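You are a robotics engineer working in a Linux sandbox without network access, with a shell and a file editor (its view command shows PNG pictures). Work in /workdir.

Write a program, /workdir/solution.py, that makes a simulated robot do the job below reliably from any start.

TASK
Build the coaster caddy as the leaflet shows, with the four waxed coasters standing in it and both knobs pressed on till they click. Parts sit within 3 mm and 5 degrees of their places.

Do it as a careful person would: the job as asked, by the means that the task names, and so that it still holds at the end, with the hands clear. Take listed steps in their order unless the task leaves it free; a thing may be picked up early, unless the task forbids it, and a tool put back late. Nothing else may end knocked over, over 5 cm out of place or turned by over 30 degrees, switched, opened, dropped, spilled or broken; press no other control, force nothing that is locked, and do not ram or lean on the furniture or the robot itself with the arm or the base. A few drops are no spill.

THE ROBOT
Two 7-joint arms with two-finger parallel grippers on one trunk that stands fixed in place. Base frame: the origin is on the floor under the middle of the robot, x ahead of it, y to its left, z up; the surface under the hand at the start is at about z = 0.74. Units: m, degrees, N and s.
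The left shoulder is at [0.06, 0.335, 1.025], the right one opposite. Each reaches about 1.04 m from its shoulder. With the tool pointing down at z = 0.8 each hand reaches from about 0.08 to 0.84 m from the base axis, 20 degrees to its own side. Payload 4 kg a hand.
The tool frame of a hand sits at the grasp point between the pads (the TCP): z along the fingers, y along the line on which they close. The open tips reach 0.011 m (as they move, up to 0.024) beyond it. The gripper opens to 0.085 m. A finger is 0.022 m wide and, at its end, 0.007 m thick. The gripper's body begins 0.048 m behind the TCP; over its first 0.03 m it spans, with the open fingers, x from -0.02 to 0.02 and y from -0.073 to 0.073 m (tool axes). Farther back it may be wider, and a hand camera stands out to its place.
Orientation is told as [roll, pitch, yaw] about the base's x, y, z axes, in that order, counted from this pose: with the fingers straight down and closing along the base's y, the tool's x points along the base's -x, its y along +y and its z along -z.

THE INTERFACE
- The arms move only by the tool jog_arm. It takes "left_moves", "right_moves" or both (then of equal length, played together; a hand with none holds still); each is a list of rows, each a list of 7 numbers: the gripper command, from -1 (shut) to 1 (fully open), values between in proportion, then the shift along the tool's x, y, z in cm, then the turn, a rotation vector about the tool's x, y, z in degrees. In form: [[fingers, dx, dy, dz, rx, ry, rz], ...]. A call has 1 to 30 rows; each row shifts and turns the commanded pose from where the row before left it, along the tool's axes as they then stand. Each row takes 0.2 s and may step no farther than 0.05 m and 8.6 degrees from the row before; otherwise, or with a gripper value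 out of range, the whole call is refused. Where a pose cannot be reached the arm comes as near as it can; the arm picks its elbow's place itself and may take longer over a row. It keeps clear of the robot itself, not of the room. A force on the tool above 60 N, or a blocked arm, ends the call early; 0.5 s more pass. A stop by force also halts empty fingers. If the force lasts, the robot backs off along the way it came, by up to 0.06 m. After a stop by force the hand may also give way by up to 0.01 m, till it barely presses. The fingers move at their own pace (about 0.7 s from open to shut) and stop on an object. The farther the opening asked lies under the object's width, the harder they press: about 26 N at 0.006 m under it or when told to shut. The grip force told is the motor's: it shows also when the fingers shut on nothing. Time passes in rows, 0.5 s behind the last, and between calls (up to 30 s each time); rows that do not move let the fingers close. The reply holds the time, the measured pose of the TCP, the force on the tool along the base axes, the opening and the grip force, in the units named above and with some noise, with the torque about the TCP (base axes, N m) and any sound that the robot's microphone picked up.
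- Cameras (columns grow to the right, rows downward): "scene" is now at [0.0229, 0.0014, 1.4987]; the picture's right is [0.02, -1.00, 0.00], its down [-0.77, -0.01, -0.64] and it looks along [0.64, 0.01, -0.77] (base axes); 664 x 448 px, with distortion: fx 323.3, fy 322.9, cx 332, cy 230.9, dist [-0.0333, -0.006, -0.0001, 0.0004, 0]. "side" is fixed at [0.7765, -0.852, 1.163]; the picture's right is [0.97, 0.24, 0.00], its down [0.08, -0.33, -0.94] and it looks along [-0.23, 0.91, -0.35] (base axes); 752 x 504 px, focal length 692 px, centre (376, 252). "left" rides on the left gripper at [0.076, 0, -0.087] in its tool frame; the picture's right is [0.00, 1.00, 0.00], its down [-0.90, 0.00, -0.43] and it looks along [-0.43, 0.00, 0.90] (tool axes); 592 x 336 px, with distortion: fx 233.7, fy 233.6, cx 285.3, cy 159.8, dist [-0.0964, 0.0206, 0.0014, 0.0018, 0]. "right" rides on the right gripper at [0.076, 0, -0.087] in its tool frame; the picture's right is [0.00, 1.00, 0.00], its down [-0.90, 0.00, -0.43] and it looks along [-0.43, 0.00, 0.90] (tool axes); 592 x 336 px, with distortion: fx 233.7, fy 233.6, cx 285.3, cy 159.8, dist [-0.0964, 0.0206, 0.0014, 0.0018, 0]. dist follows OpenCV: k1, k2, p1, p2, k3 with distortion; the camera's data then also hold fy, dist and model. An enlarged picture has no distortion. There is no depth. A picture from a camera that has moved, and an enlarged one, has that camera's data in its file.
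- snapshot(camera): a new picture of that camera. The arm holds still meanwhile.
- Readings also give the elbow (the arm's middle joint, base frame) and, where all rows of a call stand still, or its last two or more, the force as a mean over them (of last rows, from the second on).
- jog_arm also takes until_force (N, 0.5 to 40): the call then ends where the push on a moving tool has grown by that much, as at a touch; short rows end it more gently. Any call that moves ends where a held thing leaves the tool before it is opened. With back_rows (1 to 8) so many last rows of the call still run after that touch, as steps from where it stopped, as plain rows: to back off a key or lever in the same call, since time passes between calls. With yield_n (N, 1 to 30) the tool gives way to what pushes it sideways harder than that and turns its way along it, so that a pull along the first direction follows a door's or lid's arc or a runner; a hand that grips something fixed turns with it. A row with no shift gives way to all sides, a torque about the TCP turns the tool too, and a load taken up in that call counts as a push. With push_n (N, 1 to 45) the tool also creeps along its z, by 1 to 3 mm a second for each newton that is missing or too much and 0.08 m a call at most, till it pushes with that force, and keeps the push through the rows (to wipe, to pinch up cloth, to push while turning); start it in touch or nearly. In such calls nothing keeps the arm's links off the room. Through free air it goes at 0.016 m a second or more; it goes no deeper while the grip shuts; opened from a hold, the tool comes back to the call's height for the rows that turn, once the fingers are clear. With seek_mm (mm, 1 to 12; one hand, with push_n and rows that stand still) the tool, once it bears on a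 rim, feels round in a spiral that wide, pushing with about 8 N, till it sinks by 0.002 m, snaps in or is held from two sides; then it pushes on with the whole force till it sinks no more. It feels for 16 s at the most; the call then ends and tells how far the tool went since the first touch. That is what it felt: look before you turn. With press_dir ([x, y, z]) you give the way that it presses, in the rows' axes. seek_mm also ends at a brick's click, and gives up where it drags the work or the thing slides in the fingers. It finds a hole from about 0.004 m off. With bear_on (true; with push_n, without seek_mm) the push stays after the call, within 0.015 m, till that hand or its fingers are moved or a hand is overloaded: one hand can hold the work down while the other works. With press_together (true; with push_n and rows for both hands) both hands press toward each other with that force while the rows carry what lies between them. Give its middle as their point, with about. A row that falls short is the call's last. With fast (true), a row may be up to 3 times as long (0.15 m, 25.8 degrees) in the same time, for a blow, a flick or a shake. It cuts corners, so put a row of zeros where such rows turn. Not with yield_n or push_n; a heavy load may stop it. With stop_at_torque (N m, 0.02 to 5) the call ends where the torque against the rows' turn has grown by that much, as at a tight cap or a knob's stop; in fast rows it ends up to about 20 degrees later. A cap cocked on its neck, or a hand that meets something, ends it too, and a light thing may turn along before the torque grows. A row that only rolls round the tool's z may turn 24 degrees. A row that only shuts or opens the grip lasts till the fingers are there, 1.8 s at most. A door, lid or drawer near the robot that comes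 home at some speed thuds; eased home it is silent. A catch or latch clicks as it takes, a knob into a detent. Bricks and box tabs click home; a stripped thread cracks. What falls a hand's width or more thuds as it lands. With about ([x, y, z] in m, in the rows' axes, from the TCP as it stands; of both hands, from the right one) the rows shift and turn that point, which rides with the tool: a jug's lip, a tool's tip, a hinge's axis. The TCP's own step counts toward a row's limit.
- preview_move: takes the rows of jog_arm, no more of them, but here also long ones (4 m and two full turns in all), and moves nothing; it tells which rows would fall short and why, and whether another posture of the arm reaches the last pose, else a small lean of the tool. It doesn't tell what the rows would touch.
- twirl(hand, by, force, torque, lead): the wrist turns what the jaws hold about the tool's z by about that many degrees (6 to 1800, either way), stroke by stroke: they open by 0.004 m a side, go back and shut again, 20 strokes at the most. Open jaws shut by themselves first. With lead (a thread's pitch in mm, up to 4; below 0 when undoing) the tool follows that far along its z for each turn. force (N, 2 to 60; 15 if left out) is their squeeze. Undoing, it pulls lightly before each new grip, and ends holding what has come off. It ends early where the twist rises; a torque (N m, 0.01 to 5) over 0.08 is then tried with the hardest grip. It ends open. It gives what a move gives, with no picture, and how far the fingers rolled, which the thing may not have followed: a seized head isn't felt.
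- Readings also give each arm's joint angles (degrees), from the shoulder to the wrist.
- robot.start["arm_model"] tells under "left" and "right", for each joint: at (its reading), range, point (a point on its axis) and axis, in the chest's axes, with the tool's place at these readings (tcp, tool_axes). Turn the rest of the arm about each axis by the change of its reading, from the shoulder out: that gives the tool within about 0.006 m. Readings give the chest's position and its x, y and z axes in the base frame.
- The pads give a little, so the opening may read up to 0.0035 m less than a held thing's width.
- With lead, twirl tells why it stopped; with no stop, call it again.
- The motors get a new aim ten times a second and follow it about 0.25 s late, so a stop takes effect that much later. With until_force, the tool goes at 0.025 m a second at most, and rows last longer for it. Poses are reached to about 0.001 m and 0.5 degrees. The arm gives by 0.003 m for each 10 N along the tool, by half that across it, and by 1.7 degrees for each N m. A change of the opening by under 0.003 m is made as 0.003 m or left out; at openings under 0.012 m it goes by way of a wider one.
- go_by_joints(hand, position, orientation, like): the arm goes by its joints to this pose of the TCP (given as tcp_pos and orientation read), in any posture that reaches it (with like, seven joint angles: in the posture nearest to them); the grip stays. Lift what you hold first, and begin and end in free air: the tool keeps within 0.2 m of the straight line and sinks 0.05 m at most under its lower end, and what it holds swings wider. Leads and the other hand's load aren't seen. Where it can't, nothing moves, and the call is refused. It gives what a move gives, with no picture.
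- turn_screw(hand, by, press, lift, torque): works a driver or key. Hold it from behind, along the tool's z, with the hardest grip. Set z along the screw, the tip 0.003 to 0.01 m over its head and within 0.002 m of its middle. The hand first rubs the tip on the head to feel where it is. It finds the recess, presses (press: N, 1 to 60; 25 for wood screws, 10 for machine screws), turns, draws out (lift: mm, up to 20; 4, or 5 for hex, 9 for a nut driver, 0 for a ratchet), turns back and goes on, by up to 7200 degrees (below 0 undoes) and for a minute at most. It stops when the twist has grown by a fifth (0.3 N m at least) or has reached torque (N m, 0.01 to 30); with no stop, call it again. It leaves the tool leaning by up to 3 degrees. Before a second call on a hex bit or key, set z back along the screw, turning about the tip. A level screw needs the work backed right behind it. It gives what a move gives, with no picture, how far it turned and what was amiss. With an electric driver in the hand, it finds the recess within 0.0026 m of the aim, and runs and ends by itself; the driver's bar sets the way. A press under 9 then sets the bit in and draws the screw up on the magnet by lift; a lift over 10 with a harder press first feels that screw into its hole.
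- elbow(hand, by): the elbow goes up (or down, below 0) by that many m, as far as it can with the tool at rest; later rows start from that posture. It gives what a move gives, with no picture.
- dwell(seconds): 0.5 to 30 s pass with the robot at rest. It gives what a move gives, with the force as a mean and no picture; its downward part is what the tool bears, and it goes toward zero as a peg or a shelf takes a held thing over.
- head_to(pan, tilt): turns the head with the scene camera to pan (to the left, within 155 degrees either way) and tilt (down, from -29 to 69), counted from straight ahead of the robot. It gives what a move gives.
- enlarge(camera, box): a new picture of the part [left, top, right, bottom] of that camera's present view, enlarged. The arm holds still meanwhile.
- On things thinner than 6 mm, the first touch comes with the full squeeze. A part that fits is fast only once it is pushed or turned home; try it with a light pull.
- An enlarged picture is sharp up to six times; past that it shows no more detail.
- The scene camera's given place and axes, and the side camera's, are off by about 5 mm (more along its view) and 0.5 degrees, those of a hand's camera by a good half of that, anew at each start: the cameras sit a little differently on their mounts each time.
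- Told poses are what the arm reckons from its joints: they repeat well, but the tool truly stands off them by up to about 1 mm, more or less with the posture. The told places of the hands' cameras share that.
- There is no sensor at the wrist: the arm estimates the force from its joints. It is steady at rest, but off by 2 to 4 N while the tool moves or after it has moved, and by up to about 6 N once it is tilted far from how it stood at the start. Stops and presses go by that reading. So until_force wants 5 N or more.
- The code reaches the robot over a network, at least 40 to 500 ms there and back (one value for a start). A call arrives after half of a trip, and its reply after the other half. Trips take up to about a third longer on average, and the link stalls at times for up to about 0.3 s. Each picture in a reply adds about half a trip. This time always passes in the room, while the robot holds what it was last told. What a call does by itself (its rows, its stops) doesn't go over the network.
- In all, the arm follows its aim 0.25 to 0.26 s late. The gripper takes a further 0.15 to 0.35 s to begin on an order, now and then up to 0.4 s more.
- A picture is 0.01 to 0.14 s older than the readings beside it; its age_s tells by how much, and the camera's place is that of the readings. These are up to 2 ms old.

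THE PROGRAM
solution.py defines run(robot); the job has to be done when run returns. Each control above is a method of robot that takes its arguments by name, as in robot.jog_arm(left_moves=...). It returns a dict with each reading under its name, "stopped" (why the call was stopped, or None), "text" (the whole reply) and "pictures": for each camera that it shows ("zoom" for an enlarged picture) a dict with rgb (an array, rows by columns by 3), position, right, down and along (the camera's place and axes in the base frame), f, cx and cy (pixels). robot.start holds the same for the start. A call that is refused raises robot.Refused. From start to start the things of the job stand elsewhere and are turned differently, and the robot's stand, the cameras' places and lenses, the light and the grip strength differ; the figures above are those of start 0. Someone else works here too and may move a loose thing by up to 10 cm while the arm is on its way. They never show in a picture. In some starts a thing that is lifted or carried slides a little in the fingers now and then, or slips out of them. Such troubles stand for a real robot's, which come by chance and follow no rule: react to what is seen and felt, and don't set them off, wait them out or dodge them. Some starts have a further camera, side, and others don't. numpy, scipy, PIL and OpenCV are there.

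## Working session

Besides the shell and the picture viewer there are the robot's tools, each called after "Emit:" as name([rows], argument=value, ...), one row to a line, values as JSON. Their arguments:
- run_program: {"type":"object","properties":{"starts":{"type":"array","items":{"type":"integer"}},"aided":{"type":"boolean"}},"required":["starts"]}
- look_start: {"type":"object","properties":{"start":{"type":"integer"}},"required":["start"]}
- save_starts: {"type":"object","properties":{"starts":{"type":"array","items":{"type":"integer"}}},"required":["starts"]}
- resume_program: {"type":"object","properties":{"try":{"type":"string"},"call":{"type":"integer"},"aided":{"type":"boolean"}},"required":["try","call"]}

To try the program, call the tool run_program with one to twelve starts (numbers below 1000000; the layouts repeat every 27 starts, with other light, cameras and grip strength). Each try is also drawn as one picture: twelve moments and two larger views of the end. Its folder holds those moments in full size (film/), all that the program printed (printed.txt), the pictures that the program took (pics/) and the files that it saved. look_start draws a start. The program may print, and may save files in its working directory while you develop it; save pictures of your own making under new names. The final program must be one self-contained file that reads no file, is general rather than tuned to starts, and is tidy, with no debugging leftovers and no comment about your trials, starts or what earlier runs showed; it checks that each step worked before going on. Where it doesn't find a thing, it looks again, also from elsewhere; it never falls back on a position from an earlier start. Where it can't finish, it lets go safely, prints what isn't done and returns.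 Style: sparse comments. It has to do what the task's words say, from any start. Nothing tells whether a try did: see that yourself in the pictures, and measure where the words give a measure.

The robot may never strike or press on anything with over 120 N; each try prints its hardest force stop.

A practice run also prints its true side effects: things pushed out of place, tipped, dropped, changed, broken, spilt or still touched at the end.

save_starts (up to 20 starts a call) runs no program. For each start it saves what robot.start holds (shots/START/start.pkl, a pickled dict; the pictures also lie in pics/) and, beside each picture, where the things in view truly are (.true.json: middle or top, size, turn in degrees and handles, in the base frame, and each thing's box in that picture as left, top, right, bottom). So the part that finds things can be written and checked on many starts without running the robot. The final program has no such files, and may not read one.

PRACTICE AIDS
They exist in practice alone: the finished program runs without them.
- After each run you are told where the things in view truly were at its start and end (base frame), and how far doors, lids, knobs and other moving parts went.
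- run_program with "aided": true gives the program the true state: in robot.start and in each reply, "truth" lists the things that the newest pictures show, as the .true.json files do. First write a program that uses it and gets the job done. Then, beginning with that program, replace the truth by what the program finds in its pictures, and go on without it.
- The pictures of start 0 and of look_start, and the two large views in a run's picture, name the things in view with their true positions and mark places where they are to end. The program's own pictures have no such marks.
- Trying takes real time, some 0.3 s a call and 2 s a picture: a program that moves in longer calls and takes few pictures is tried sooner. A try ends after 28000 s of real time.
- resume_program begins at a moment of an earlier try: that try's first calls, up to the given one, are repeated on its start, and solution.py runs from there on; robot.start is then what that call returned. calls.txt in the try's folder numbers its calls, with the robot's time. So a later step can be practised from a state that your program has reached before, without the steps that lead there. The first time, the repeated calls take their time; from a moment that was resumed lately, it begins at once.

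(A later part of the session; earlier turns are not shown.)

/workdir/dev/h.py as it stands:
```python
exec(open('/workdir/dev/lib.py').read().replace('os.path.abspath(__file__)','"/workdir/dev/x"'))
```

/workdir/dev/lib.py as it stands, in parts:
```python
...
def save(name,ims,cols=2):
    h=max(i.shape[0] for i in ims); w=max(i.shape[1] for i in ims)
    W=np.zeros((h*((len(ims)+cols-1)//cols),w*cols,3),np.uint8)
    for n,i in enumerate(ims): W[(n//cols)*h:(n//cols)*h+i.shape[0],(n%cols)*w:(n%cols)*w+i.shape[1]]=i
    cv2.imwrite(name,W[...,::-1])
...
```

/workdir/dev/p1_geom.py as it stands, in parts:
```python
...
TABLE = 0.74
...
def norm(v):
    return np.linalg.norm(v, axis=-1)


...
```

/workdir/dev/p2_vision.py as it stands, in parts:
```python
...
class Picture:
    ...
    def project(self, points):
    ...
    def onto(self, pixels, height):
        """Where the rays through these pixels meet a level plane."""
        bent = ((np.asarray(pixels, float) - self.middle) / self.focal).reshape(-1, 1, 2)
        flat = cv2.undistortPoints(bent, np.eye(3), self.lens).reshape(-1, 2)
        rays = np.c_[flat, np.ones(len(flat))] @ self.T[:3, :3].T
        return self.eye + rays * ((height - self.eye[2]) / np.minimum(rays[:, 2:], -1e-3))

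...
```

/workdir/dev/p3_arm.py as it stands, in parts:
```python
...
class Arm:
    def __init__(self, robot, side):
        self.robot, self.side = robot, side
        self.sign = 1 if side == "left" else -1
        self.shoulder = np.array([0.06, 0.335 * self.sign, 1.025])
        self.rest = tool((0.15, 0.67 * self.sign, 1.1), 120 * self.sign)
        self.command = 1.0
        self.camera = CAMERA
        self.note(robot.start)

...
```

Emit:
run_program(starts=[28,29,30,31,32,33,34,35,36,37,38,39], aided=true)

```text
start 28: the program ran to its end; ended at 12 s after 7 calls; force stops 0; side effects: none; picture: runs/011_start28/film.png
truly, at the start (base frame, m): caddy base middle [0.477, -0.079, 0.75], turned 97.0 degrees; waxed coaster middle [0.485, 0.249, 0.792], turned 0.0 degrees; waxed coaster middle [0.485, 0.203, 0.792], turned 0.0 degrees; waxed coaster middle [0.485, 0.157, 0.792], turned 0.0 degrees; waxed coaster middle [0.485, 0.111, 0.792], turned 0.0 degrees; caddy end piece middle [0.485, -0.223, 0.83], turned -90.0 degrees; caddy rail middle [0.315, 0.171, 0.751], turned -84.0 degrees; caddy end piece middle [0.485, -0.287, 0.83], turned -90.0 degrees; caddy rail middle [0.38, 0.125, 0.751], turned 97.0 degrees; caddy handle bar middle [0.321, -0.085, 0.746], turned 62.0 degrees; caddy knob middle [0.499, -0.403, 0.751], turned 93.0 degrees; caddy knob middle [0.383, -0.26, 0.751], turned 174.0 degrees; coaster caddy leaflet middle [0.687, -0.013, 0.873], turned -93.0 degrees; red hose plug middle [0.445, -0.428, 0.747], turned -90.0 degrees; red hose plug middle [0.445, -0.482, 0.747], turned -90.0 degrees; red trainer hose middle [0.353, -0.493, 0.744]
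truly, at the end (base frame, m): caddy base middle [0.477, -0.079, 0.75], turned 97.0 degrees; waxed coaster middle [0.485, 0.249, 0.792], turned 0.0 degrees; waxed coaster middle [0.485, 0.203, 0.792], turned 0.0 degrees; waxed coaster middle [0.485, 0.157, 0.792], turned 0.0 degrees; waxed coaster middle [0.485, 0.111, 0.792], turned 0.0 degrees; caddy end piece middle [0.485, -0.223, 0.83], turned -90.0 degrees; caddy rail middle [0.315, 0.171, 0.751], turned -84.0 degrees; caddy end piece middle [0.485, -0.287, 0.83], turned -90.0 degrees; caddy rail middle [0.38, 0.125, 0.751], turned 97.0 degrees; caddy handle bar middle [0.321, -0.085, 0.746], turned 62.0 degrees; caddy knob middle [0.499, -0.403, 0.751], turned 93.0 degrees; caddy knob middle [0.383, -0.26, 0.751], turned 174.0 degrees; green trainer hose middle [0.353, -0.605, 0.744]; red trainer hose middle [0.353, -0.493, 0.744]
True None (np.float64(0.0012206555615733906), np.float64(0.4125641963674692)) [-110.1, 8.3, -40.0, 89.7, 5.0, 84.0, 129.7] [0.0341, 0.3811, 1.4421]
True None (np.float64(0.0013304134695649814), np.float64(0.2448776644952602)) [-70.7, 5.3, 4.9, 91.0, -0.3, 83.7, 135.7] [0.0679, -0.369, 1.4439]
clock: 11.7
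left_tcp_pos: [0.1504, 0.6708, 1.0997]
left_orientation: [-0.1, 0.1, 120.0]
left_force: [-0.2, 1.4, 2.3]
left_moment: [-0.25, -0.28, -0.02]
left_gripper_width: 0.0853
left_grip_force: 0.1
left_joint angles: [-110.0, 8.2, -40.0, 89.8, 5.1, 83.9, 129.7]
left_elbow: [0.034, 0.3799, 1.442]
r
[138.48166711  52.10904159] [570.7689116  383.90145472]
(447, 664, 3)

start 29: the program ran to its end; ended at 13 s after 7 calls; force stops 0; side effects: none; picture: runs/011_start29/film.png
truly, at the start (base frame, m): caddy base middle [0.647, 0.034, 0.75], turned 131.0 degrees; waxed coaster middle [0.45, 0.236, 0.792], turned 45.0 degrees; waxed coaster middle [0.482, 0.204, 0.792], turned 45.0 degrees; waxed coaster middle [0.515, 0.171, 0.792], turned 45.0 degrees; waxed coaster middle [0.547, 0.139, 0.792], turned 45.0 degrees; caddy end piece middle [0.783, -0.098, 0.83], turned -45.0 degrees; caddy rail middle [0.43, -0.032, 0.751], turned -39.0 degrees; caddy end piece middle [0.829, -0.143, 0.83], turned -45.0 degrees; caddy rail middle [0.484, -0.001, 0.751], turned -55.0 degrees; caddy handle bar middle [0.612, -0.143, 0.746], turned -71.0 degrees; caddy knob middle [0.736, -0.094, 0.751], turned 158.0 degrees; caddy knob middle [0.894, -0.059, 0.751], turned -170.0 degrees; coaster caddy leaflet middle [0.771, 0.196, 0.873], turned -44.0 degrees; red trainer hose middle [0.881, -0.382, 0.744]; red hose plug middle [0.9, -0.271, 0.747], turned -45.0 degrees; red hose plug middle [0.938, -0.309, 0.747], turned -45.0 degrees
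truly, at the end (base frame, m): caddy base middle [0.647, 0.034, 0.75], turned 131.0 degrees; waxed coaster middle [0.45, 0.236, 0.792], turned 45.0 degrees; waxed coaster middle [0.482, 0.204, 0.792], turned 45.0 degrees; waxed coaster middle [0.515, 0.171, 0.792], turned 45.0 degrees; waxed coaster middle [0.547, 0.139, 0.792], turned 45.0 degrees; caddy end piece middle [0.783, -0.098, 0.83], turned -45.0 degrees; caddy rail middle [0.43, -0.032, 0.751], turned -39.0 degrees; caddy end piece middle [0.829, -0.143, 0.83], turned -45.0 degrees; caddy rail middle [0.484, -0.001, 0.751], turned -55.0 degrees; caddy handle bar middle [0.612, -0.143, 0.746], turned -71.0 degrees; caddy knob middle [0.736, -0.094, 0.751], turned 158.0 degrees; caddy knob middle [0.894, -0.059, 0.751], turned -170.0 degrees
True None (np.float64(0.0018357559750685382), np.float64(0.2828426406755664)) [-73.5, 5.5, 2.4, 90.9, -0.2, 83.8, 135.8] [0.0659, 0.371, 1.4439]
True None (np.float64(0.0012688577540448738), np.float64(0.22360677504513013)) [-101.5, 7.0, -30.3, 90.0, 3.7, 84.0, 131.1] [0.044, -0.376, 1.443]
clock: 12.3
left_tcp_pos: [0.1497, 0.6697, 1.0989]
left_orientation: [0.0, 0.0, 119.9]
left_force: [1.4, -1.9, -1.7]
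left_moment: [0.25, 0.28, -0.17]
left_gripper_width: 0.0852
left_grip_force: 0.1
left_joint angles: [-73.4, 5.2, 2.3, 91.2, -0.2, 83.5, 135.8]
left_elbow: [0.0661, 0.369, 1.4441]
righ
[154.30757512  66.07872488] [552.50262073 370.77067387]
(447, 664, 3)

start 30: the program ran to its end; ended at 14 s after 7 calls; force stops 0; side effects: none; picture: runs/011_start30/film.png
truly, at the start (base frame, m): caddy base middle [0.526, -0.04, 0.75], turned -169.0 degrees; waxed coaster middle [0.535, 0.299, 0.792], turned 0.0 degrees; waxed coaster middle [0.535, 0.253, 0.792], turned 0.0 degrees; waxed coaster middle [0.535, 0.207, 0.792], turned 0.0 degrees; waxed coaster middle [0.535, 0.161, 0.792], turned 0.0 degrees; caddy end piece middle [0.535, -0.173, 0.83], turned -90.0 degrees; caddy rail middle [0.379, 0.212, 0.751], turned -82.0 degrees; caddy end piece middle [0.535, -0.237, 0.83], turned -90.0 degrees; caddy rail middle [0.436, 0.165, 0.751], turned -76.0 degrees; caddy handle bar middle [0.388, -0.1, 0.746], turned 91.0 degrees; caddy knob middle [0.43, -0.276, 0.751], turned 85.0 degrees; caddy knob middle [0.359, 0.073, 0.751], turned 94.0 degrees; coaster caddy leaflet middle [0.744, -0.008, 0.873], turned -90.0 degrees; red hose plug middle [0.495, -0.378, 0.747], turned -90.0 degrees; red hose plug middle [0.495, -0.432, 0.747], turned -90.0 degrees; red trainer hose middle [0.403, -0.443, 0.744]
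truly, at the end (base frame, m): caddy base middle [0.526, -0.04, 0.75], turned -169.0 degrees; waxed coaster middle [0.535, 0.299, 0.792], turned 0.0 degrees; waxed coaster middle [0.535, 0.253, 0.792], turned 0.0 degrees; waxed coaster middle [0.535, 0.207, 0.792], turned 0.0 degrees; waxed coaster middle [0.535, 0.161, 0.792], turned 0.0 degrees; caddy end piece middle [0.535, -0.173, 0.83], turned -90.0 degrees; caddy rail middle [0.379, 0.212, 0.751], turned -82.0 degrees; caddy end piece middle [0.535, -0.237, 0.83], turned -90.0 degrees; caddy rail middle [0.436, 0.165, 0.751], turned -76.0 degrees; caddy handle bar middle [0.388, -0.1, 0.746], turned 91.0 degrees; caddy knob middle [0.43, -0.276, 0.751], turned 85.0 degrees; caddy knob middle [0.359, 0.073, 0.751], turned 94.0 degrees
True None (np.float64(0.0013674794331178072), np.float64(0.1414213472624205)) [-131.7, 17.6, -74.9, 89.2, 17.1, 86.4, 116.5] [-0.0279, 0.4138, 1.4281]
True None (np.float64(0.0006164414002970076), np.float64(0.29988352056498363)) [-66.2, 5.1, 10.4, 91.2, -1.2, 83.8, 136.8] [0.071, -0.368, 1.444]
clock: 12.9
left_tcp_pos: [0.1506, 0.6706, 1.0996]
left_orientation: [0.2, -0.1, 119.8]
left_force: [0.5, 0.5, -2.3]
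left_moment: [0.08, 0.09, 0.13]
left_gripper_width: 0.0851
left_grip_force: 0.0
left_joint angles: [-131.7, 17.5, -74.9, 89.3, 17.1, 86.4, 116.5]
left_elbow: [-0.028, 0.4129, 1.428]
r
[137.78664609  51.49201257] [572.35633503 384.50185019]
(447, 664, 3)

start 31: the program ran to its end; ended at 12 s after 7 calls; force stops 0; side effects: none; picture: runs/011_start31/film.png
truly, at the start (base frame, m): caddy base middle [0.529, -0.089, 0.75], turned 90.0 degrees; waxed coaster middle [0.535, 0.249, 0.792], turned 0.0 degrees; waxed coaster middle [0.535, 0.203, 0.792], turned 0.0 degrees; waxed coaster middle [0.535, 0.157, 0.792], turned 0.0 degrees; waxed coaster middle [0.535, 0.111, 0.792], turned 0.0 degrees; caddy end piece middle [0.535, -0.223, 0.83], turned -90.0 degrees; caddy rail middle [0.354, 0.12, 0.751], turned -108.0 degrees; caddy end piece middle [0.535, -0.287, 0.83], turned -90.0 degrees; caddy rail middle [0.417, 0.179, 0.751], turned -90.0 degrees; caddy handle bar middle [0.388, -0.089, 0.746], turned -105.0 degrees; caddy knob middle [0.499, 0.054, 0.751], turned 51.0 degrees; caddy knob middle [0.379, -0.201, 0.751], turned 13.0 degrees; coaster caddy leaflet middle [0.725, -0.031, 0.873], turned -89.0 degrees; red hose plug middle [0.495, -0.428, 0.747], turned -90.0 degrees
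truly, at the end (base frame, m): caddy base middle [0.529, -0.089, 0.75], turned 90.0 degrees; waxed coaster middle [0.535, 0.249, 0.792], turned 0.0 degrees; waxed coaster middle [0.535, 0.203, 0.792], turned 0.0 degrees; waxed coaster middle [0.535, 0.157, 0.792], turned 0.0 degrees; waxed coaster middle [0.535, 0.111, 0.792], turned 0.0 degrees; caddy end piece middle [0.535, -0.223, 0.83], turned -90.0 degrees; caddy rail middle [0.354, 0.12, 0.751], turned -108.0 degrees; caddy end piece middle [0.535, -0.287, 0.83], turned -90.0 degrees; caddy rail middle [0.417, 0.179, 0.751], turned -90.0 degrees; caddy handle bar middle [0.388, -0.089, 0.746], turned -105.0 degrees; caddy knob middle [0.499, 0.054, 0.751], turned 51.0 degrees; caddy knob middle [0.379, -0.201, 0.751], turned 13.0 degrees; green trainer hose middle [0.403, -0.605, 0.744]
True None (np.float64(0.0007810249675907595), np.float64(0.22360677504512655)) [-64.2, 5.1, 12.6, 91.4, -1.3, 83.6, 136.9] [0.0721, 0.3669, 1.4438]
True None (np.float64(0.0011747340124473008), np.float64(0.31622772989363435)) [-65.8, 5.3, 10.6, 91.2, -0.8, 83.8, 136.5] [0.0711, -0.369, 1.444]
clock: 11.9
left_tcp_pos: [0.1505, 0.67, 1.0993]
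left_orientation: [-0.2, 0.0, 119.9]
left_force: [1.2, 0.8, 0.7]
left_moment: [-0.06, 0.17, 0.02]
left_gripper_width: 0.0851
left_grip_force: 0.1
left_joint angles: [-64.2, 5.1, 12.6, 91.4, -1.3, 83.6, 136.9]
left_elbow: [0.0721, 0.3669, 1.4438]
right
[156.87393813  69.57397829] [548.68616299 369.56678383]
(447, 664, 3)

start 32: the program ran to its end; ended at 15 s after 8 calls; force stops 0; side effects: none; picture: runs/011_start32/film.png
truly, at the start (base frame, m): caddy base middle [0.428, -0.176, 0.75], turned -90.0 degrees; waxed coaster middle [0.435, 0.149, 0.792], turned 0.0 degrees; waxed coaster middle [0.435, 0.103, 0.792], turned 0.0 degrees; waxed coaster middle [0.435, 0.057, 0.792], turned 0.0 degrees; waxed coaster middle [0.435, 0.011, 0.792], turned 0.0 degrees; caddy end piece middle [0.435, -0.323, 0.83], turned -90.0 degrees; caddy rail middle [0.236, 0.072, 0.751], turned -90.0 degrees; caddy end piece middle [0.435, -0.387, 0.83], turned -90.0 degrees; caddy rail middle [0.304, 0.105, 0.751], turned 84.0 degrees; caddy handle bar middle [0.296, -0.132, 0.746], turned -83.0 degrees; caddy knob middle [0.328, -0.273, 0.751], turned 63.0 degrees; caddy knob middle [0.467, -0.452, 0.751], turned 112.0 degrees; red hose plug middle [0.395, -0.528, 0.747], turned -90.0 degrees; red hose plug middle [0.395, -0.582, 0.747], turned -90.0 degrees; coaster caddy leaflet middle [0.631, -0.092, 0.873], turned -94.0 degrees; green hose plug middle [0.395, -0.64, 0.747], turned -90.0 degrees
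truly, at the end (base frame, m): caddy base middle [0.428, -0.176, 0.75], turned -90.0 degrees; waxed coaster middle [0.435, 0.149, 0.792], turned 0.0 degrees; waxed coaster middle [0.435, 0.103, 0.792], turned 0.0 degrees; waxed coaster middle [0.435, 0.057, 0.792], turned 0.0 degrees; waxed coaster middle [0.435, 0.011, 0.792], turned 0.0 degrees; caddy end piece middle [0.435, -0.323, 0.83], turned -90.0 degrees; caddy rail middle [0.236, 0.072, 0.751], turned -90.0 degrees; caddy end piece middle [0.435, -0.387, 0.83], turned -90.0 degrees; caddy rail middle [0.304, 0.105, 0.751], turned 84.0 degrees; caddy handle bar middle [0.296, -0.132, 0.746], turned -83.0 degrees; caddy knob middle [0.328, -0.273, 0.751], turned 63.0 degrees; caddy knob middle [0.467, -0.452, 0.751], turned 112.0 degrees; green trainer hose middle [0.303, -0.705, 0.744]; red trainer hose middle [0.303, -0.593, 0.744]; green hose plug middle [0.395, -0.694, 0.747], turned -90.0 degrees; green hose plug middle [0.395, -0.64, 0.747], turned -90.0 degrees
True None (np.float64(0.0010630145812733547), np.float64(0.3315834614261504)) [-52.5, 4.8, 25.4, 91.8, -2.2, 83.5, 138.0] [0.0781, 0.3638, 1.4441]
True None (np.float64(0.000938083151964572), np.float64(0.3162277298936354)) [-21.5, 7.6, 62.8, 92.1, -6.9, 84.7, 144.9] [0.113, -0.361, 1.441]
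clock: 15.3
left_tcp_pos: [0.1509, 0.6697, 1.1003]
left_orientation: [-0.3, -0.1, 120.1]
left_force: [1.2, 0.4, -0.6]
left_moment: [0.03, 0.1, 0.13]
left_gripper_width: 0.0852
left_grip_force: 0.1
left_joint angles: [-52.5, 4.8, 25.4, 91.8, -2.3, 83.5, 138.0]
left_elbow: [0.0781, 0.364, 1.4441]
righ
[144.90924112  58.47645619] [563.2624046  379.08780402]
(447, 664, 3)

start 33: the program ran to its end; ended at 12 s after 7 calls; force stops 0; side effects: none; picture: runs/011_start33/film.png
truly, at the start (base frame, m): caddy base middle [0.509, 0.028, 0.75], turned 177.0 degrees; waxed coaster middle [0.535, 0.299, 0.792], turned 0.0 degrees; waxed coaster middle [0.535, 0.253, 0.792], turned 0.0 degrees; waxed coaster middle [0.535, 0.207, 0.792], turned 0.0 degrees; waxed coaster middle [0.535, 0.161, 0.792], turned 0.0 degrees; caddy end piece middle [0.535, -0.173, 0.83], turned -90.0 degrees; caddy rail middle [0.386, 0.212, 0.751], turned 103.0 degrees; caddy end piece middle [0.535, -0.237, 0.83], turned -90.0 degrees; caddy rail middle [0.367, 0.021, 0.751], turned -73.0 degrees; caddy handle bar middle [0.398, -0.257, 0.746], turned -65.0 degrees; caddy knob middle [0.476, -0.106, 0.751], turned 128.0 degrees; caddy knob middle [0.594, -0.323, 0.751], turned 1.0 degrees; coaster caddy leaflet middle [0.732, 0.075, 0.873], turned -92.0 degrees; red hose plug middle [0.495, -0.378, 0.747], turned -90.0 degrees; red hose plug middle [0.495, -0.432, 0.747], turned -90.0 degrees; red trainer hose middle [0.403, -0.443, 0.744]
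truly, at the end (base frame, m): caddy base middle [0.509, 0.028, 0.75], turned 177.0 degrees; waxed coaster middle [0.535, 0.299, 0.792], turned 0.0 degrees; waxed coaster middle [0.535, 0.253, 0.792], turned 0.0 degrees; waxed coaster middle [0.535, 0.207, 0.792], turned 0.0 degrees; waxed coaster middle [0.535, 0.161, 0.792], turned 0.0 degrees; caddy end piece middle [0.535, -0.173, 0.83], turned -90.0 degrees; caddy rail middle [0.386, 0.212, 0.751], turned 103.0 degrees; caddy end piece middle [0.535, -0.237, 0.83], turned -90.0 degrees; caddy rail middle [0.367, 0.021, 0.751], turned -73.0 degrees; caddy handle bar middle [0.398, -0.257, 0.746], turned -65.0 degrees; caddy knob middle [0.476, -0.106, 0.751], turned 128.0 degrees; caddy knob middle [0.594, -0.323, 0.751], turned 1.0 degrees
True None (np.float64(0.001280624847486527), np.float64(0.31622772989362086)) [-79.1, 5.5, -4.3, 90.7, 0.5, 83.8, 135.0] [0.0621, 0.37, 1.444]
True None (np.float64(0.000883176086632759), np.float64(0.24487766449526827)) [-78.9, 5.6, -3.8, 90.7, 0.4, 83.9, 135.0] [0.062, -0.3712, 1.444]
clock: 11.8
left_tcp_pos: [0.1511, 0.6699, 1.1007]
left_orientation: [0.0, -0.1, 119.7]
left_force: [-0.7, 1.9, -2.0]
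left_moment: [-0.27, 0.06, -0.11]
left_gripper_width: 0.0853
left_grip_force: 0.1
left_joint angles: [-79.0, 5.5, -4.3, 90.7, 0.4, 83.8, 135.0]
left_elbow: [0.0621, 0.37, 1.444]
righ
[138.1301821   52.04905382] [572.32607131 384.31968221]
(447, 664, 3)

start 34: the program ran to its end; ended at 11 s after 7 calls; force stops 0; side effects: none; picture: runs/011_start34/film.png
truly, at the start (base frame, m): caddy base middle [0.46, -0.092, 0.75], turned 81.0 degrees; waxed coaster middle [0.485, 0.199, 0.792], turned 0.0 degrees; waxed coaster middle [0.485, 0.153, 0.792], turned 0.0 degrees; waxed coaster middle [0.485, 0.107, 0.792], turned 0.0 degrees; waxed coaster middle [0.485, 0.061, 0.792], turned 0.0 degrees; caddy end piece middle [0.485, -0.273, 0.83], turned -90.0 degrees; caddy rail middle [0.298, 0.094, 0.751], turned -102.0 degrees; caddy end piece middle [0.485, -0.337, 0.83], turned -90.0 degrees; caddy rail middle [0.366, 0.11, 0.751], turned -106.0 degrees; caddy handle bar middle [0.311, -0.162, 0.746], turned -103.0 degrees; caddy knob middle [0.405, -0.218, 0.751], turned -170.0 degrees; caddy knob middle [0.372, -0.291, 0.751], turned 72.0 degrees; coaster caddy leaflet middle [0.679, -0.083, 0.873], turned -86.0 degrees; red hose plug middle [0.445, -0.478, 0.747], turned -90.0 degrees; red hose plug middle [0.445, -0.532, 0.747], turned -90.0 degrees; red trainer hose middle [0.353, -0.543, 0.744]
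truly, at the end (base frame, m): caddy base middle [0.46, -0.092, 0.75], turned 81.0 degrees; waxed coaster middle [0.485, 0.199, 0.792], turned 0.0 degrees; waxed coaster middle [0.485, 0.153, 0.792], turned 0.0 degrees; waxed coaster middle [0.485, 0.107, 0.792], turned 0.0 degrees; waxed coaster middle [0.485, 0.061, 0.792], turned 0.0 degrees; caddy end piece middle [0.485, -0.273, 0.83], turned -90.0 degrees; caddy rail middle [0.298, 0.094, 0.751], turned -102.0 degrees; caddy end piece middle [0.485, -0.337, 0.83], turned -90.0 degrees; caddy rail middle [0.366, 0.11, 0.751], turned -106.0 degrees; caddy handle bar middle [0.311, -0.162, 0.746], turned -103.0 degrees; caddy knob middle [0.405, -0.218, 0.751], turned -170.0 degrees; caddy knob middle [0.372, -0.291, 0.751], turned 72.0 degrees; green trainer hose middle [0.353, -0.655, 0.744]; red trainer hose middle [0.353, -0.543, 0.744]
True None (np.float64(0.00044721359549975537), np.float64(0.31622772989363523)) [-56.6, 5.3, 20.9, 91.3, -1.7, 84.0, 137.7] [0.0781, 0.3669, 1.4439]
True None (np.float64(0.0008660254037847086), np.float64(0.49999963445850387)) [-131.0, 16.1, -71.8, 89.3, 15.0, 85.8, 118.5] [-0.0199, -0.4067, 1.4311]
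clock: 10.8
left_tcp_pos: [0.15, 0.6698, 1.1004]
left_orientation: [0.2, -0.1, 119.9]
left_force: [0.3, 1.1, -1.6]
left_moment: [-0.15, 0.01, -0.13]
left_gripper_width: 0.0853
left_grip_force: 0.0
left_joint angles: [-56.5, 5.1, 20.9, 91.3, -1.6, 84.0, 137.6]
left_elbow: [0.077, 0.3661, 1.4441]
righ
[169.40063654  81.29638299] [533.20516208 359.69753315]
(447, 664, 3)

start 35: the program ran to its end; ended at 17 s after 8 calls; force stops 0; side effects: none; picture: runs/011_start35/film.png
truly, at the start (base frame, m): caddy base middle [0.403, -0.169, 0.75], turned -65.0 degrees; waxed coaster middle [0.435, 0.149, 0.792], turned 0.0 degrees; waxed coaster middle [0.435, 0.103, 0.792], turned 0.0 degrees; waxed coaster middle [0.435, 0.057, 0.792], turned 0.0 degrees; waxed coaster middle [0.435, 0.011, 0.792], turned 0.0 degrees; caddy end piece middle [0.435, -0.323, 0.83], turned -90.0 degrees; caddy rail middle [0.256, 0.03, 0.751], turned -84.0 degrees; caddy end piece middle [0.435, -0.387, 0.83], turned -90.0 degrees; caddy rail middle [0.311, 0.041, 0.751], turned 77.0 degrees; caddy handle bar middle [0.249, -0.444, 0.746], turned 93.0 degrees; caddy knob middle [0.46, -0.483, 0.751], turned 130.0 degrees; caddy knob middle [0.324, -0.371, 0.751], turned -129.0 degrees; red hose plug middle [0.395, -0.528, 0.747], turned -90.0 degrees; red hose plug middle [0.395, -0.582, 0.747], turned -90.0 degrees; coaster caddy leaflet middle [0.64, -0.114, 0.873], turned -93.0 degrees; green hose plug middle [0.395, -0.64, 0.747], turned -90.0 degrees
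truly, at the end (base frame, m): caddy base middle [0.403, -0.169, 0.75], turned -65.0 degrees; waxed coaster middle [0.435, 0.149, 0.792], turned 0.0 degrees; waxed coaster middle [0.435, 0.103, 0.792], turned 0.0 degrees; waxed coaster middle [0.435, 0.057, 0.792], turned 0.0 degrees; waxed coaster middle [0.435, 0.011, 0.792], turned 0.0 degrees; caddy end piece middle [0.435, -0.323, 0.83], turned -90.0 degrees; caddy rail middle [0.256, 0.03, 0.751], turned -84.0 degrees; caddy end piece middle [0.435, -0.387, 0.83], turned -90.0 degrees; caddy rail middle [0.311, 0.041, 0.751], turned 77.0 degrees; caddy handle bar middle [0.249, -0.444, 0.746], turned 93.0 degrees; caddy knob middle [0.46, -0.483, 0.751], turned 130.0 degrees; caddy knob middle [0.324, -0.371, 0.751], turned -129.0 degrees; green trainer hose middle [0.303, -0.705, 0.744]; red trainer hose middle [0.303, -0.593, 0.744]; green hose plug middle [0.395, -0.694, 0.747], turned -90.0 degrees; green hose plug middle [0.395, -0.64, 0.747], turned -90.0 degrees
True None (np.float64(0.0008602325267041519), np.float64(0.2236067750451107)) [-23.6, 6.8, 59.3, 92.3, -6.0, 84.2, 143.5] [0.1068, 0.3599, 1.4418]
True None (np.float64(0.0005099019513591725), np.float64(0.20000000000001342)) [-32.9, 5.9, 48.1, 92.0, -4.4, 84.0, 141.1] [0.0961, -0.3621, 1.4432]
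clock: 16.9
left_tcp_pos: [0.1508, 0.6698, 1.1003]
left_orientation: [-0.1, 0.0, 119.8]
left_force: [-0.2, 0.0, 0.5]
left_moment: [-0.04, -0.06, -0.19]
left_gripper_width: 0.0853
left_grip_force: 0.1
left_joint angles: [-23.6, 6.8, 59.2, 92.3, -5.9, 84.2, 143.5]
left_elbow: [0.1069, 0.36, 1.4421]
ri
[155.10392859  66.63158843] [550.93862944 369.95130857]
(447, 664, 3)

start 36: the program ran to its end; ended at 11 s after 7 calls; force stops 0; side effects: none; picture: runs/011_start36/film.png
truly, at the start (base frame, m): caddy base middle [0.529, -0.095, 0.75], turned 18.0 degrees; waxed coaster middle [0.535, 0.199, 0.792], turned 0.0 degrees; waxed coaster middle [0.535, 0.153, 0.792], turned 0.0 degrees; waxed coaster middle [0.535, 0.107, 0.792], turned 0.0 degrees; waxed coaster middle [0.535, 0.061, 0.792], turned 0.0 degrees; caddy end piece middle [0.535, -0.273, 0.83], turned -90.0 degrees; caddy rail middle [0.349, 0.134, 0.751], turned -93.0 degrees; caddy end piece middle [0.535, -0.337, 0.83], turned -90.0 degrees; caddy rail middle [0.421, 0.125, 0.751], turned -71.0 degrees; caddy handle bar middle [0.379, -0.125, 0.746], turned -90.0 degrees; caddy knob middle [0.674, -0.365, 0.751], turned 61.0 degrees; caddy knob middle [0.468, -0.395, 0.751], turned 156.0 degrees; coaster caddy leaflet middle [0.746, -0.106, 0.873], turned -90.0 degrees; red hose plug middle [0.495, -0.478, 0.747], turned -90.0 degrees; red hose plug middle [0.495, -0.532, 0.747], turned -90.0 degrees
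truly, at the end (base frame, m): caddy base middle [0.529, -0.095, 0.75], turned 18.0 degrees; waxed coaster middle [0.535, 0.199, 0.792], turned 0.0 degrees; waxed coaster middle [0.535, 0.153, 0.792], turned 0.0 degrees; waxed coaster middle [0.535, 0.107, 0.792], turned 0.0 degrees; waxed coaster middle [0.535, 0.061, 0.792], turned 0.0 degrees; caddy end piece middle [0.535, -0.273, 0.83], turned -90.0 degrees; caddy rail middle [0.349, 0.134, 0.751], turned -93.0 degrees; caddy end piece middle [0.535, -0.337, 0.83], turned -90.0 degrees; caddy rail middle [0.421, 0.125, 0.751], turned -71.0 degrees; caddy handle bar middle [0.379, -0.125, 0.746], turned -90.0 degrees; caddy knob middle [0.674, -0.365, 0.751], turned 61.0 degrees; caddy knob middle [0.468, -0.395, 0.751], turned 156.0 degrees; green trainer hose middle [0.403, -0.655, 0.744]
True None (np.float64(0.0005916079783099613), np.float64(0.3740256085610257)) [-132.0, 17.1, -74.4, 89.3, 16.3, 86.3, 116.9] [-0.0258, 0.411, 1.429]
True None (np.float64(0.0008062257748299707), np.float64(0.5191610003195776)) [-78.1, 5.8, -3.0, 90.6, 0.3, 84.1, 134.8] [0.063, -0.3719, 1.4429]
clock: 11.0
left_tcp_pos: [0.1499, 0.6696, 1.1]
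left_orientation: [0.1, 0.0, 120.1]
left_force: [-0.2, 0.6, 0.8]
left_moment: [0.07, -0.04, -0.06]
left_gripper_width: 0.0853
left_grip_force: 0.1
left_joint angles: [-131.9, 17.0, -74.4, 89.4, 16.4, 86.2, 117.0]
left_elbow: [-0.0261, 0.4101, 1.429]
ri
[165.33650637  77.3543133 ] [538.31976426 362.71330078]
(447, 664, 3)

start 37: the program ran to its end; ended at 13 s after 7 calls; force stops 0; side effects: none; picture: runs/011_start37/film.png
truly, at the start (base frame, m): caddy base middle [0.545, -0.016, 0.75], turned -76.0 degrees; waxed coaster middle [0.535, 0.299, 0.792], turned 0.0 degrees; waxed coaster middle [0.535, 0.253, 0.792], turned 0.0 degrees; waxed coaster middle [0.535, 0.207, 0.792], turned 0.0 degrees; waxed coaster middle [0.535, 0.161, 0.792], turned 0.0 degrees; caddy end piece middle [0.535, -0.173, 0.83], turned -90.0 degrees; caddy rail middle [0.386, 0.225, 0.751], turned -89.0 degrees; caddy end piece middle [0.535, -0.237, 0.83], turned -90.0 degrees; caddy rail middle [0.337, 0.2, 0.751], turned -84.0 degrees; caddy handle bar middle [0.399, 0.009, 0.746], turned -97.0 degrees; caddy knob middle [0.438, -0.272, 0.751], turned -180.0 degrees; caddy knob middle [0.398, -0.165, 0.751], turned 180.0 degrees; coaster caddy leaflet middle [0.75, 0.017, 0.873], turned -91.0 degrees; red hose plug middle [0.495, -0.378, 0.747], turned -90.0 degrees; red hose plug middle [0.495, -0.432, 0.747], turned -90.0 degrees; red trainer hose middle [0.403, -0.443, 0.744]
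truly, at the end (base frame, m): caddy base middle [0.545, -0.016, 0.75], turned -76.0 degrees; waxed coaster middle [0.535, 0.299, 0.792], turned 0.0 degrees; waxed coaster middle [0.535, 0.253, 0.792], turned 0.0 degrees; waxed coaster middle [0.535, 0.207, 0.792], turned 0.0 degrees; waxed coaster middle [0.535, 0.161, 0.792], turned 0.0 degrees; caddy end piece middle [0.535, -0.173, 0.83], turned -90.0 degrees; caddy rail middle [0.386, 0.225, 0.751], turned -89.0 degrees; caddy end piece middle [0.535, -0.237, 0.83], turned -90.0 degrees; caddy rail middle [0.337, 0.2, 0.751], turned -84.0 degrees; caddy handle bar middle [0.399, 0.009, 0.746], turned -97.0 degrees; caddy knob middle [0.438, -0.272, 0.751], turned -180.0 degrees; caddy knob middle [0.398, -0.165, 0.751], turned 180.0 degrees
True None (np.float64(0.001029563014098686), np.float64(0.17325543476926247)) [-68.9, 5.1, 7.4, 91.3, -0.8, 83.7, 136.3] [0.069, 0.3669, 1.4442]
True None (np.float64(0.0020074859899885163), np.float64(0.09999999999999605)) [-68.1, 5.2, 8.3, 91.3, -0.7, 83.5, 136.4] [0.069, -0.368, 1.4441]
clock: 12.5
left_tcp_pos: [0.1505, 0.6688, 1.0998]
left_orientation: [-0.1, 0.1, 120.1]
left_force: [2.0, 0.3, -0.1]
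left_moment: [-0.07, 0.1, -0.03]
left_gripper_width: 0.0853
left_grip_force: 0.0
left_joint angles: [-68.8, 5.1, 7.4, 91.3, -0.8, 83.7, 136.2]
left_elbow: [0.0689, 0.3669, 1.4439]
rig
[141.79568941  55.78323159] [567.31769316 381.6360046 ]
(447, 664, 3)

start 38: the program ran to its end; ended at 16 s after 8 calls; force stops 0; side effects: none; picture: runs/011_start38/film.png
truly, at the start (base frame, m): caddy base middle [0.532, 0.032, 0.75], turned -90.0 degrees; waxed coaster middle [0.535, 0.299, 0.792], turned 0.0 degrees; waxed coaster middle [0.535, 0.253, 0.792], turned 0.0 degrees; waxed coaster middle [0.535, 0.207, 0.792], turned 0.0 degrees; waxed coaster middle [0.535, 0.161, 0.792], turned 0.0 degrees; caddy end piece middle [0.535, -0.173, 0.83], turned -90.0 degrees; caddy rail middle [0.372, 0.139, 0.751], turned -92.0 degrees; caddy end piece middle [0.535, -0.237, 0.83], turned -90.0 degrees; caddy rail middle [0.422, 0.196, 0.751], turned -85.0 degrees; caddy handle bar middle [0.393, -0.072, 0.746], turned -61.0 degrees; caddy knob middle [0.51, -0.307, 0.751], turned 37.0 degrees; caddy knob middle [0.515, -0.107, 0.751], turned -90.0 degrees; coaster caddy leaflet middle [0.72, -0.014, 0.873], turned -89.0 degrees; red hose plug middle [0.495, -0.378, 0.747], turned -90.0 degrees
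truly, at the end (base frame, m): caddy base middle [0.532, 0.032, 0.75], turned -90.0 degrees; waxed coaster middle [0.535, 0.299, 0.792], turned 0.0 degrees; waxed coaster middle [0.535, 0.253, 0.792], turned 0.0 degrees; waxed coaster middle [0.535, 0.207, 0.792], turned 0.0 degrees; waxed coaster middle [0.535, 0.161, 0.792], turned 0.0 degrees; caddy end piece middle [0.535, -0.173, 0.83], turned -90.0 degrees; caddy rail middle [0.372, 0.139, 0.751], turned -92.0 degrees; caddy end piece middle [0.535, -0.237, 0.83], turned -90.0 degrees; caddy rail middle [0.422, 0.196, 0.751], turned -85.0 degrees; caddy handle bar middle [0.393, -0.072, 0.746], turned -61.0 degrees; caddy knob middle [0.51, -0.307, 0.751], turned 37.0 degrees; caddy knob middle [0.515, -0.107, 0.751], turned -90.0 degrees
True None (np.float64(0.001682260384126091), np.float64(0.5099018891296181)) [-16.3, 8.8, 69.6, 92.2, -7.8, 85.1, 146.2] [0.1241, 0.359, 1.4399]
True None (np.float64(0.0007000000000001613), np.float64(0.2236067750451313)) [-54.0, 5.2, 23.9, 91.5, -2.0, 83.9, 137.9] [0.079, -0.3671, 1.4439]
clock: 15.6
left_tcp_pos: [0.1492, 0.6691, 1.1009]
left_orientation: [0.4, -0.1, 120.3]
left_force: [-1.6, -0.6, 0.3]
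left_moment: [0.05, -0.13, 0.04]
left_gripper_width: 0.0853
left_grip_force: 0.2
left_joint angles: [-16.1, 8.6, 69.6, 92.2, -7.7, 85.0, 145.8]
left_elbow: [0.1242, 0.3581, 1.44]
rig
[139.70951054  53.8314777 ] [569.60381131 383.36096114]
(447, 664, 3)

start 39: the program ran to its end; ended at 11 s after 7 calls; force stops 0; side effects: none; picture: runs/011_start39/film.png
truly, at the start (base frame, m): caddy base middle [0.426, -0.102, 0.75], turned -88.0 degrees; waxed coaster middle [0.435, 0.199, 0.792], turned 0.0 degrees; waxed coaster middle [0.435, 0.153, 0.792], turned 0.0 degrees; waxed coaster middle [0.435, 0.107, 0.792], turned 0.0 degrees; waxed coaster middle [0.435, 0.061, 0.792], turned 0.0 degrees; caddy end piece middle [0.435, -0.273, 0.83], turned -90.0 degrees; caddy rail middle [0.271, 0.106, 0.751], turned -85.0 degrees; caddy end piece middle [0.435, -0.337, 0.83], turned -90.0 degrees; caddy rail middle [0.32, 0.068, 0.751], turned 85.0 degrees; caddy handle bar middle [0.27, -0.127, 0.746], turned -106.0 degrees; caddy knob middle [0.417, -0.403, 0.751], turned 158.0 degrees; caddy knob middle [0.275, -0.251, 0.751], turned 123.0 degrees; coaster caddy leaflet middle [0.637, -0.111, 0.873], turned -92.0 degrees; red hose plug middle [0.395, -0.478, 0.747], turned -90.0 degrees; red hose plug middle [0.395, -0.532, 0.747], turned -90.0 degrees; green hose plug middle [0.395, -0.59, 0.747], turned -90.0 degrees
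truly, at the end (base frame, m): caddy base middle [0.426, -0.102, 0.75], turned -88.0 degrees; waxed coaster middle [0.435, 0.199, 0.792], turned 0.0 degrees; waxed coaster middle [0.435, 0.153, 0.792], turned 0.0 degrees; waxed coaster middle [0.435, 0.107, 0.792], turned 0.0 degrees; waxed coaster middle [0.435, 0.061, 0.792], turned 0.0 degrees; caddy end piece middle [0.435, -0.273, 0.83], turned -90.0 degrees; caddy rail middle [0.271, 0.106, 0.751], turned -85.0 degrees; caddy end piece middle [0.435, -0.337, 0.83], turned -90.0 degrees; caddy rail middle [0.32, 0.068, 0.751], turned 85.0 degrees; caddy handle bar middle [0.27, -0.127, 0.746], turned -106.0 degrees; caddy knob middle [0.417, -0.403, 0.751], turned 158.0 degrees; caddy knob middle [0.275, -0.251, 0.751], turned 123.0 degrees; green trainer hose middle [0.303, -0.655, 0.744]; red trainer hose middle [0.303, -0.543, 0.744]; green hose plug middle [0.395, -0.644, 0.747], turned -90.0 degrees; green hose plug middle [0.395, -0.59, 0.747], turned -90.0 degrees
True None (np.float64(0.0005477225575051397), np.float64(0.2828426406755785)) [-60.6, 5.2, 16.8, 91.3, -1.6, 83.9, 137.3] [0.0749, 0.367, 1.4439]
True None (np.float64(0.0008544003745317478), np.float64(0.30011623122818787)) [-91.5, 6.1, -17.7, 90.4, 1.6, 83.8, 133.6] [0.0529, -0.3731, 1.4431]
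clock: 11.2
left_tcp_pos: [0.1498, 0.6699, 1.0998]
left_orientation: [0.0, 0.1, 120.1]
left_force: [0.7, -1.0, 0.6]
left_moment: [0.24, 0.15, 0.1]
left_gripper_width: 0.0851
left_grip_force: 0.0
left_joint angles: [-60.5, 5.1, 16.7, 91.4, -1.5, 83.9, 137.2]
left_elbow: [0.0738, 0.3672, 1.444]
right_
[153.36876724  66.22837992] [553.06458575 372.39579976]
(447, 664, 3)
```

```bash
cd /workdir; sed -i 's/self.rest = tool((0.15, 0.67 \* self.sign, 1.1), 120 \* self.sign)/self.rest = tool((0.13, 0.75 * self.sign, 1.08), 130 * self.sign)/' dev/p3_arm.py
cat > tmp/a.py <<'E'
exec(open('dev/h.py').read())
fs=sorted(glob.glob('runs/01[01]_*/log.pkl'))
ims=[]
for f in fs[:9]:
    ims.append(pickle.load(open(f,'rb'))[1][0]['rgb'])
save('tmp/a.png',ims,3)
# colour statistics
for f in fs:
    data,tr=pickle.load(open(f,'rb'))[1]
    p=Picture(data); t=p.tones*[1,.5,1]
    yy,xx=np.mgrid[0:p.size[1]:3,0:p.size[0]:3]; px=np.c_[xx.ravel(),yy.ravel()]
    w=p.onto(px,TABLE); ok=norm(w[:,:2]-[.52,-.05])<.35
    v=t[px[ok,1],px[ok,0]]; ref=np.median(v[v[:,1]<np.percentile(v[:,1],20)],0)
    def col(name,dz):
        out=[]
        for th in tr:
            if name in th['name']:
                u=p.project(np.array(th['centre'])+[0,0,dz]).round().astype(int); 
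                patch=t[u[1]-7:u[1]+8,u[0]-7:u[0]+8].reshape(-1,3)-ref
                out.append(np.median(patch[patch[:,1]>np.percentile(patch[:,1],80)],0))
        return out[0]
    print(f[5:16],ref,*[col(n,dz) for n,dz in(('knob',0),('rail',0),('bar',.006),('caddy base',.01),('end piece',0),('waxed',.04))])
E
python3 tmp/a.py
```

```text
010_start27 [ 5.03 -0.13  0.12] [-0.84  0.46  0.23] [-0.53  0.49  0.21] [-0.61  0.53  0.27] [-0.68  0.38  0.41] [-0.18  0.33  0.35] [0.08 0.4  0.5 ]
010_start48 [ 5.16 -0.05  0.19] [-0.89  0.48  0.25] [-0.52  0.48  0.2 ] [-0.82  0.53  0.28] [-0.28  0.33  0.3 ] [-0.18  0.31  0.34] [-0.28  0.39  0.48]
011_start28 [ 5.02 -0.15  0.17] [-0.69  0.48  0.21] [-0.81  0.5   0.24] [-0.47  0.52  0.22] [-0.25  0.35  0.31] [-0.06  0.33  0.31] [-0.64  0.43  0.51]
011_start29 [ 5.11 -0.15  0.15] [-0.76  0.48  0.22] [-0.56  0.5   0.22] [-0.59  0.52  0.25] [-0.76  0.41  0.47] [-0.23  0.34  0.34] [0.07 0.41 0.5 ]
011_start30 [ 4.89 -0.15  0.15] [-0.7   0.49  0.19] [-0.78  0.51  0.23] [-0.58  0.53  0.22] [-0.68  0.39  0.38] [-0.2   0.36  0.3 ] [-0.3   0.43  0.5 ]
011_start31 [ 4.97 -0.09  0.19] [-0.87  0.49  0.25] [-0.87  0.5   0.21] [-0.57  0.52  0.22] [-0.32  0.36  0.3 ] [-0.17  0.36  0.3 ] [-0.13  0.43  0.53]
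011_start32 [ 5.07 -0.16  0.13] [-0.6   0.49  0.22] [-0.5   0.49  0.2 ] [-0.54  0.51  0.23] [-0.33  0.33  0.32] [-0.17  0.33  0.31] [-1.18  0.41  0.44]
011_start33 [ 5.06 -0.06  0.2 ] [-0.55  0.48  0.21] [-0.45  0.49  0.22] [-0.57  0.54  0.24] [-0.69  0.4   0.42] [-0.1   0.31  0.3 ] [0.15 0.39 0.48]
011_start34 [ 4.92 -0.12  0.16] [-0.66  0.5   0.2 ] [-0.8   0.5   0.19] [-0.54  0.52  0.21] [-0.3   0.34  0.27] [-0.14  0.33  0.3 ] [-0.49  0.43  0.53]
011_start35 [ 5.02 -0.13  0.18] [-0.9   0.5   0.24] [-0.52  0.5   0.2 ] [-0.68  0.53  0.25] [-0.51  0.37  0.37] [-0.15  0.34  0.32] [0.09 0.41 0.5 ]
011_start36 [ 5.04 -0.11  0.13] [-0.84  0.48  0.23] [-0.46  0.48  0.18] [-0.55  0.52  0.23] [-0.77  0.4   0.44] [-0.17  0.32  0.32] [0.07 0.39 0.49]
011_start37 [ 4.94 -0.16  0.15] [-0.69  0.49  0.21] [-1.1   0.54  0.27] [-0.52  0.53  0.22] [-0.25  0.35  0.29] [-0.1   0.34  0.28] [0.12 0.43 0.51]
011_start38 [ 4.93 -0.15  0.13] [-0.72  0.49  0.22] [-0.92  0.52  0.26] [-0.52  0.54  0.22] [-0.27  0.34  0.28] [-0.1   0.32  0.27] [-0.16  0.43  0.51]
011_start39 [ 4.95 -0.16  0.04] [-0.87  0.49  0.21] [-0.72  0.5   0.18] [-0.58  0.52  0.19] [-0.29  0.35  0.27] [-0.2   0.35  0.29] [-0.34  0.43  0.49]
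```

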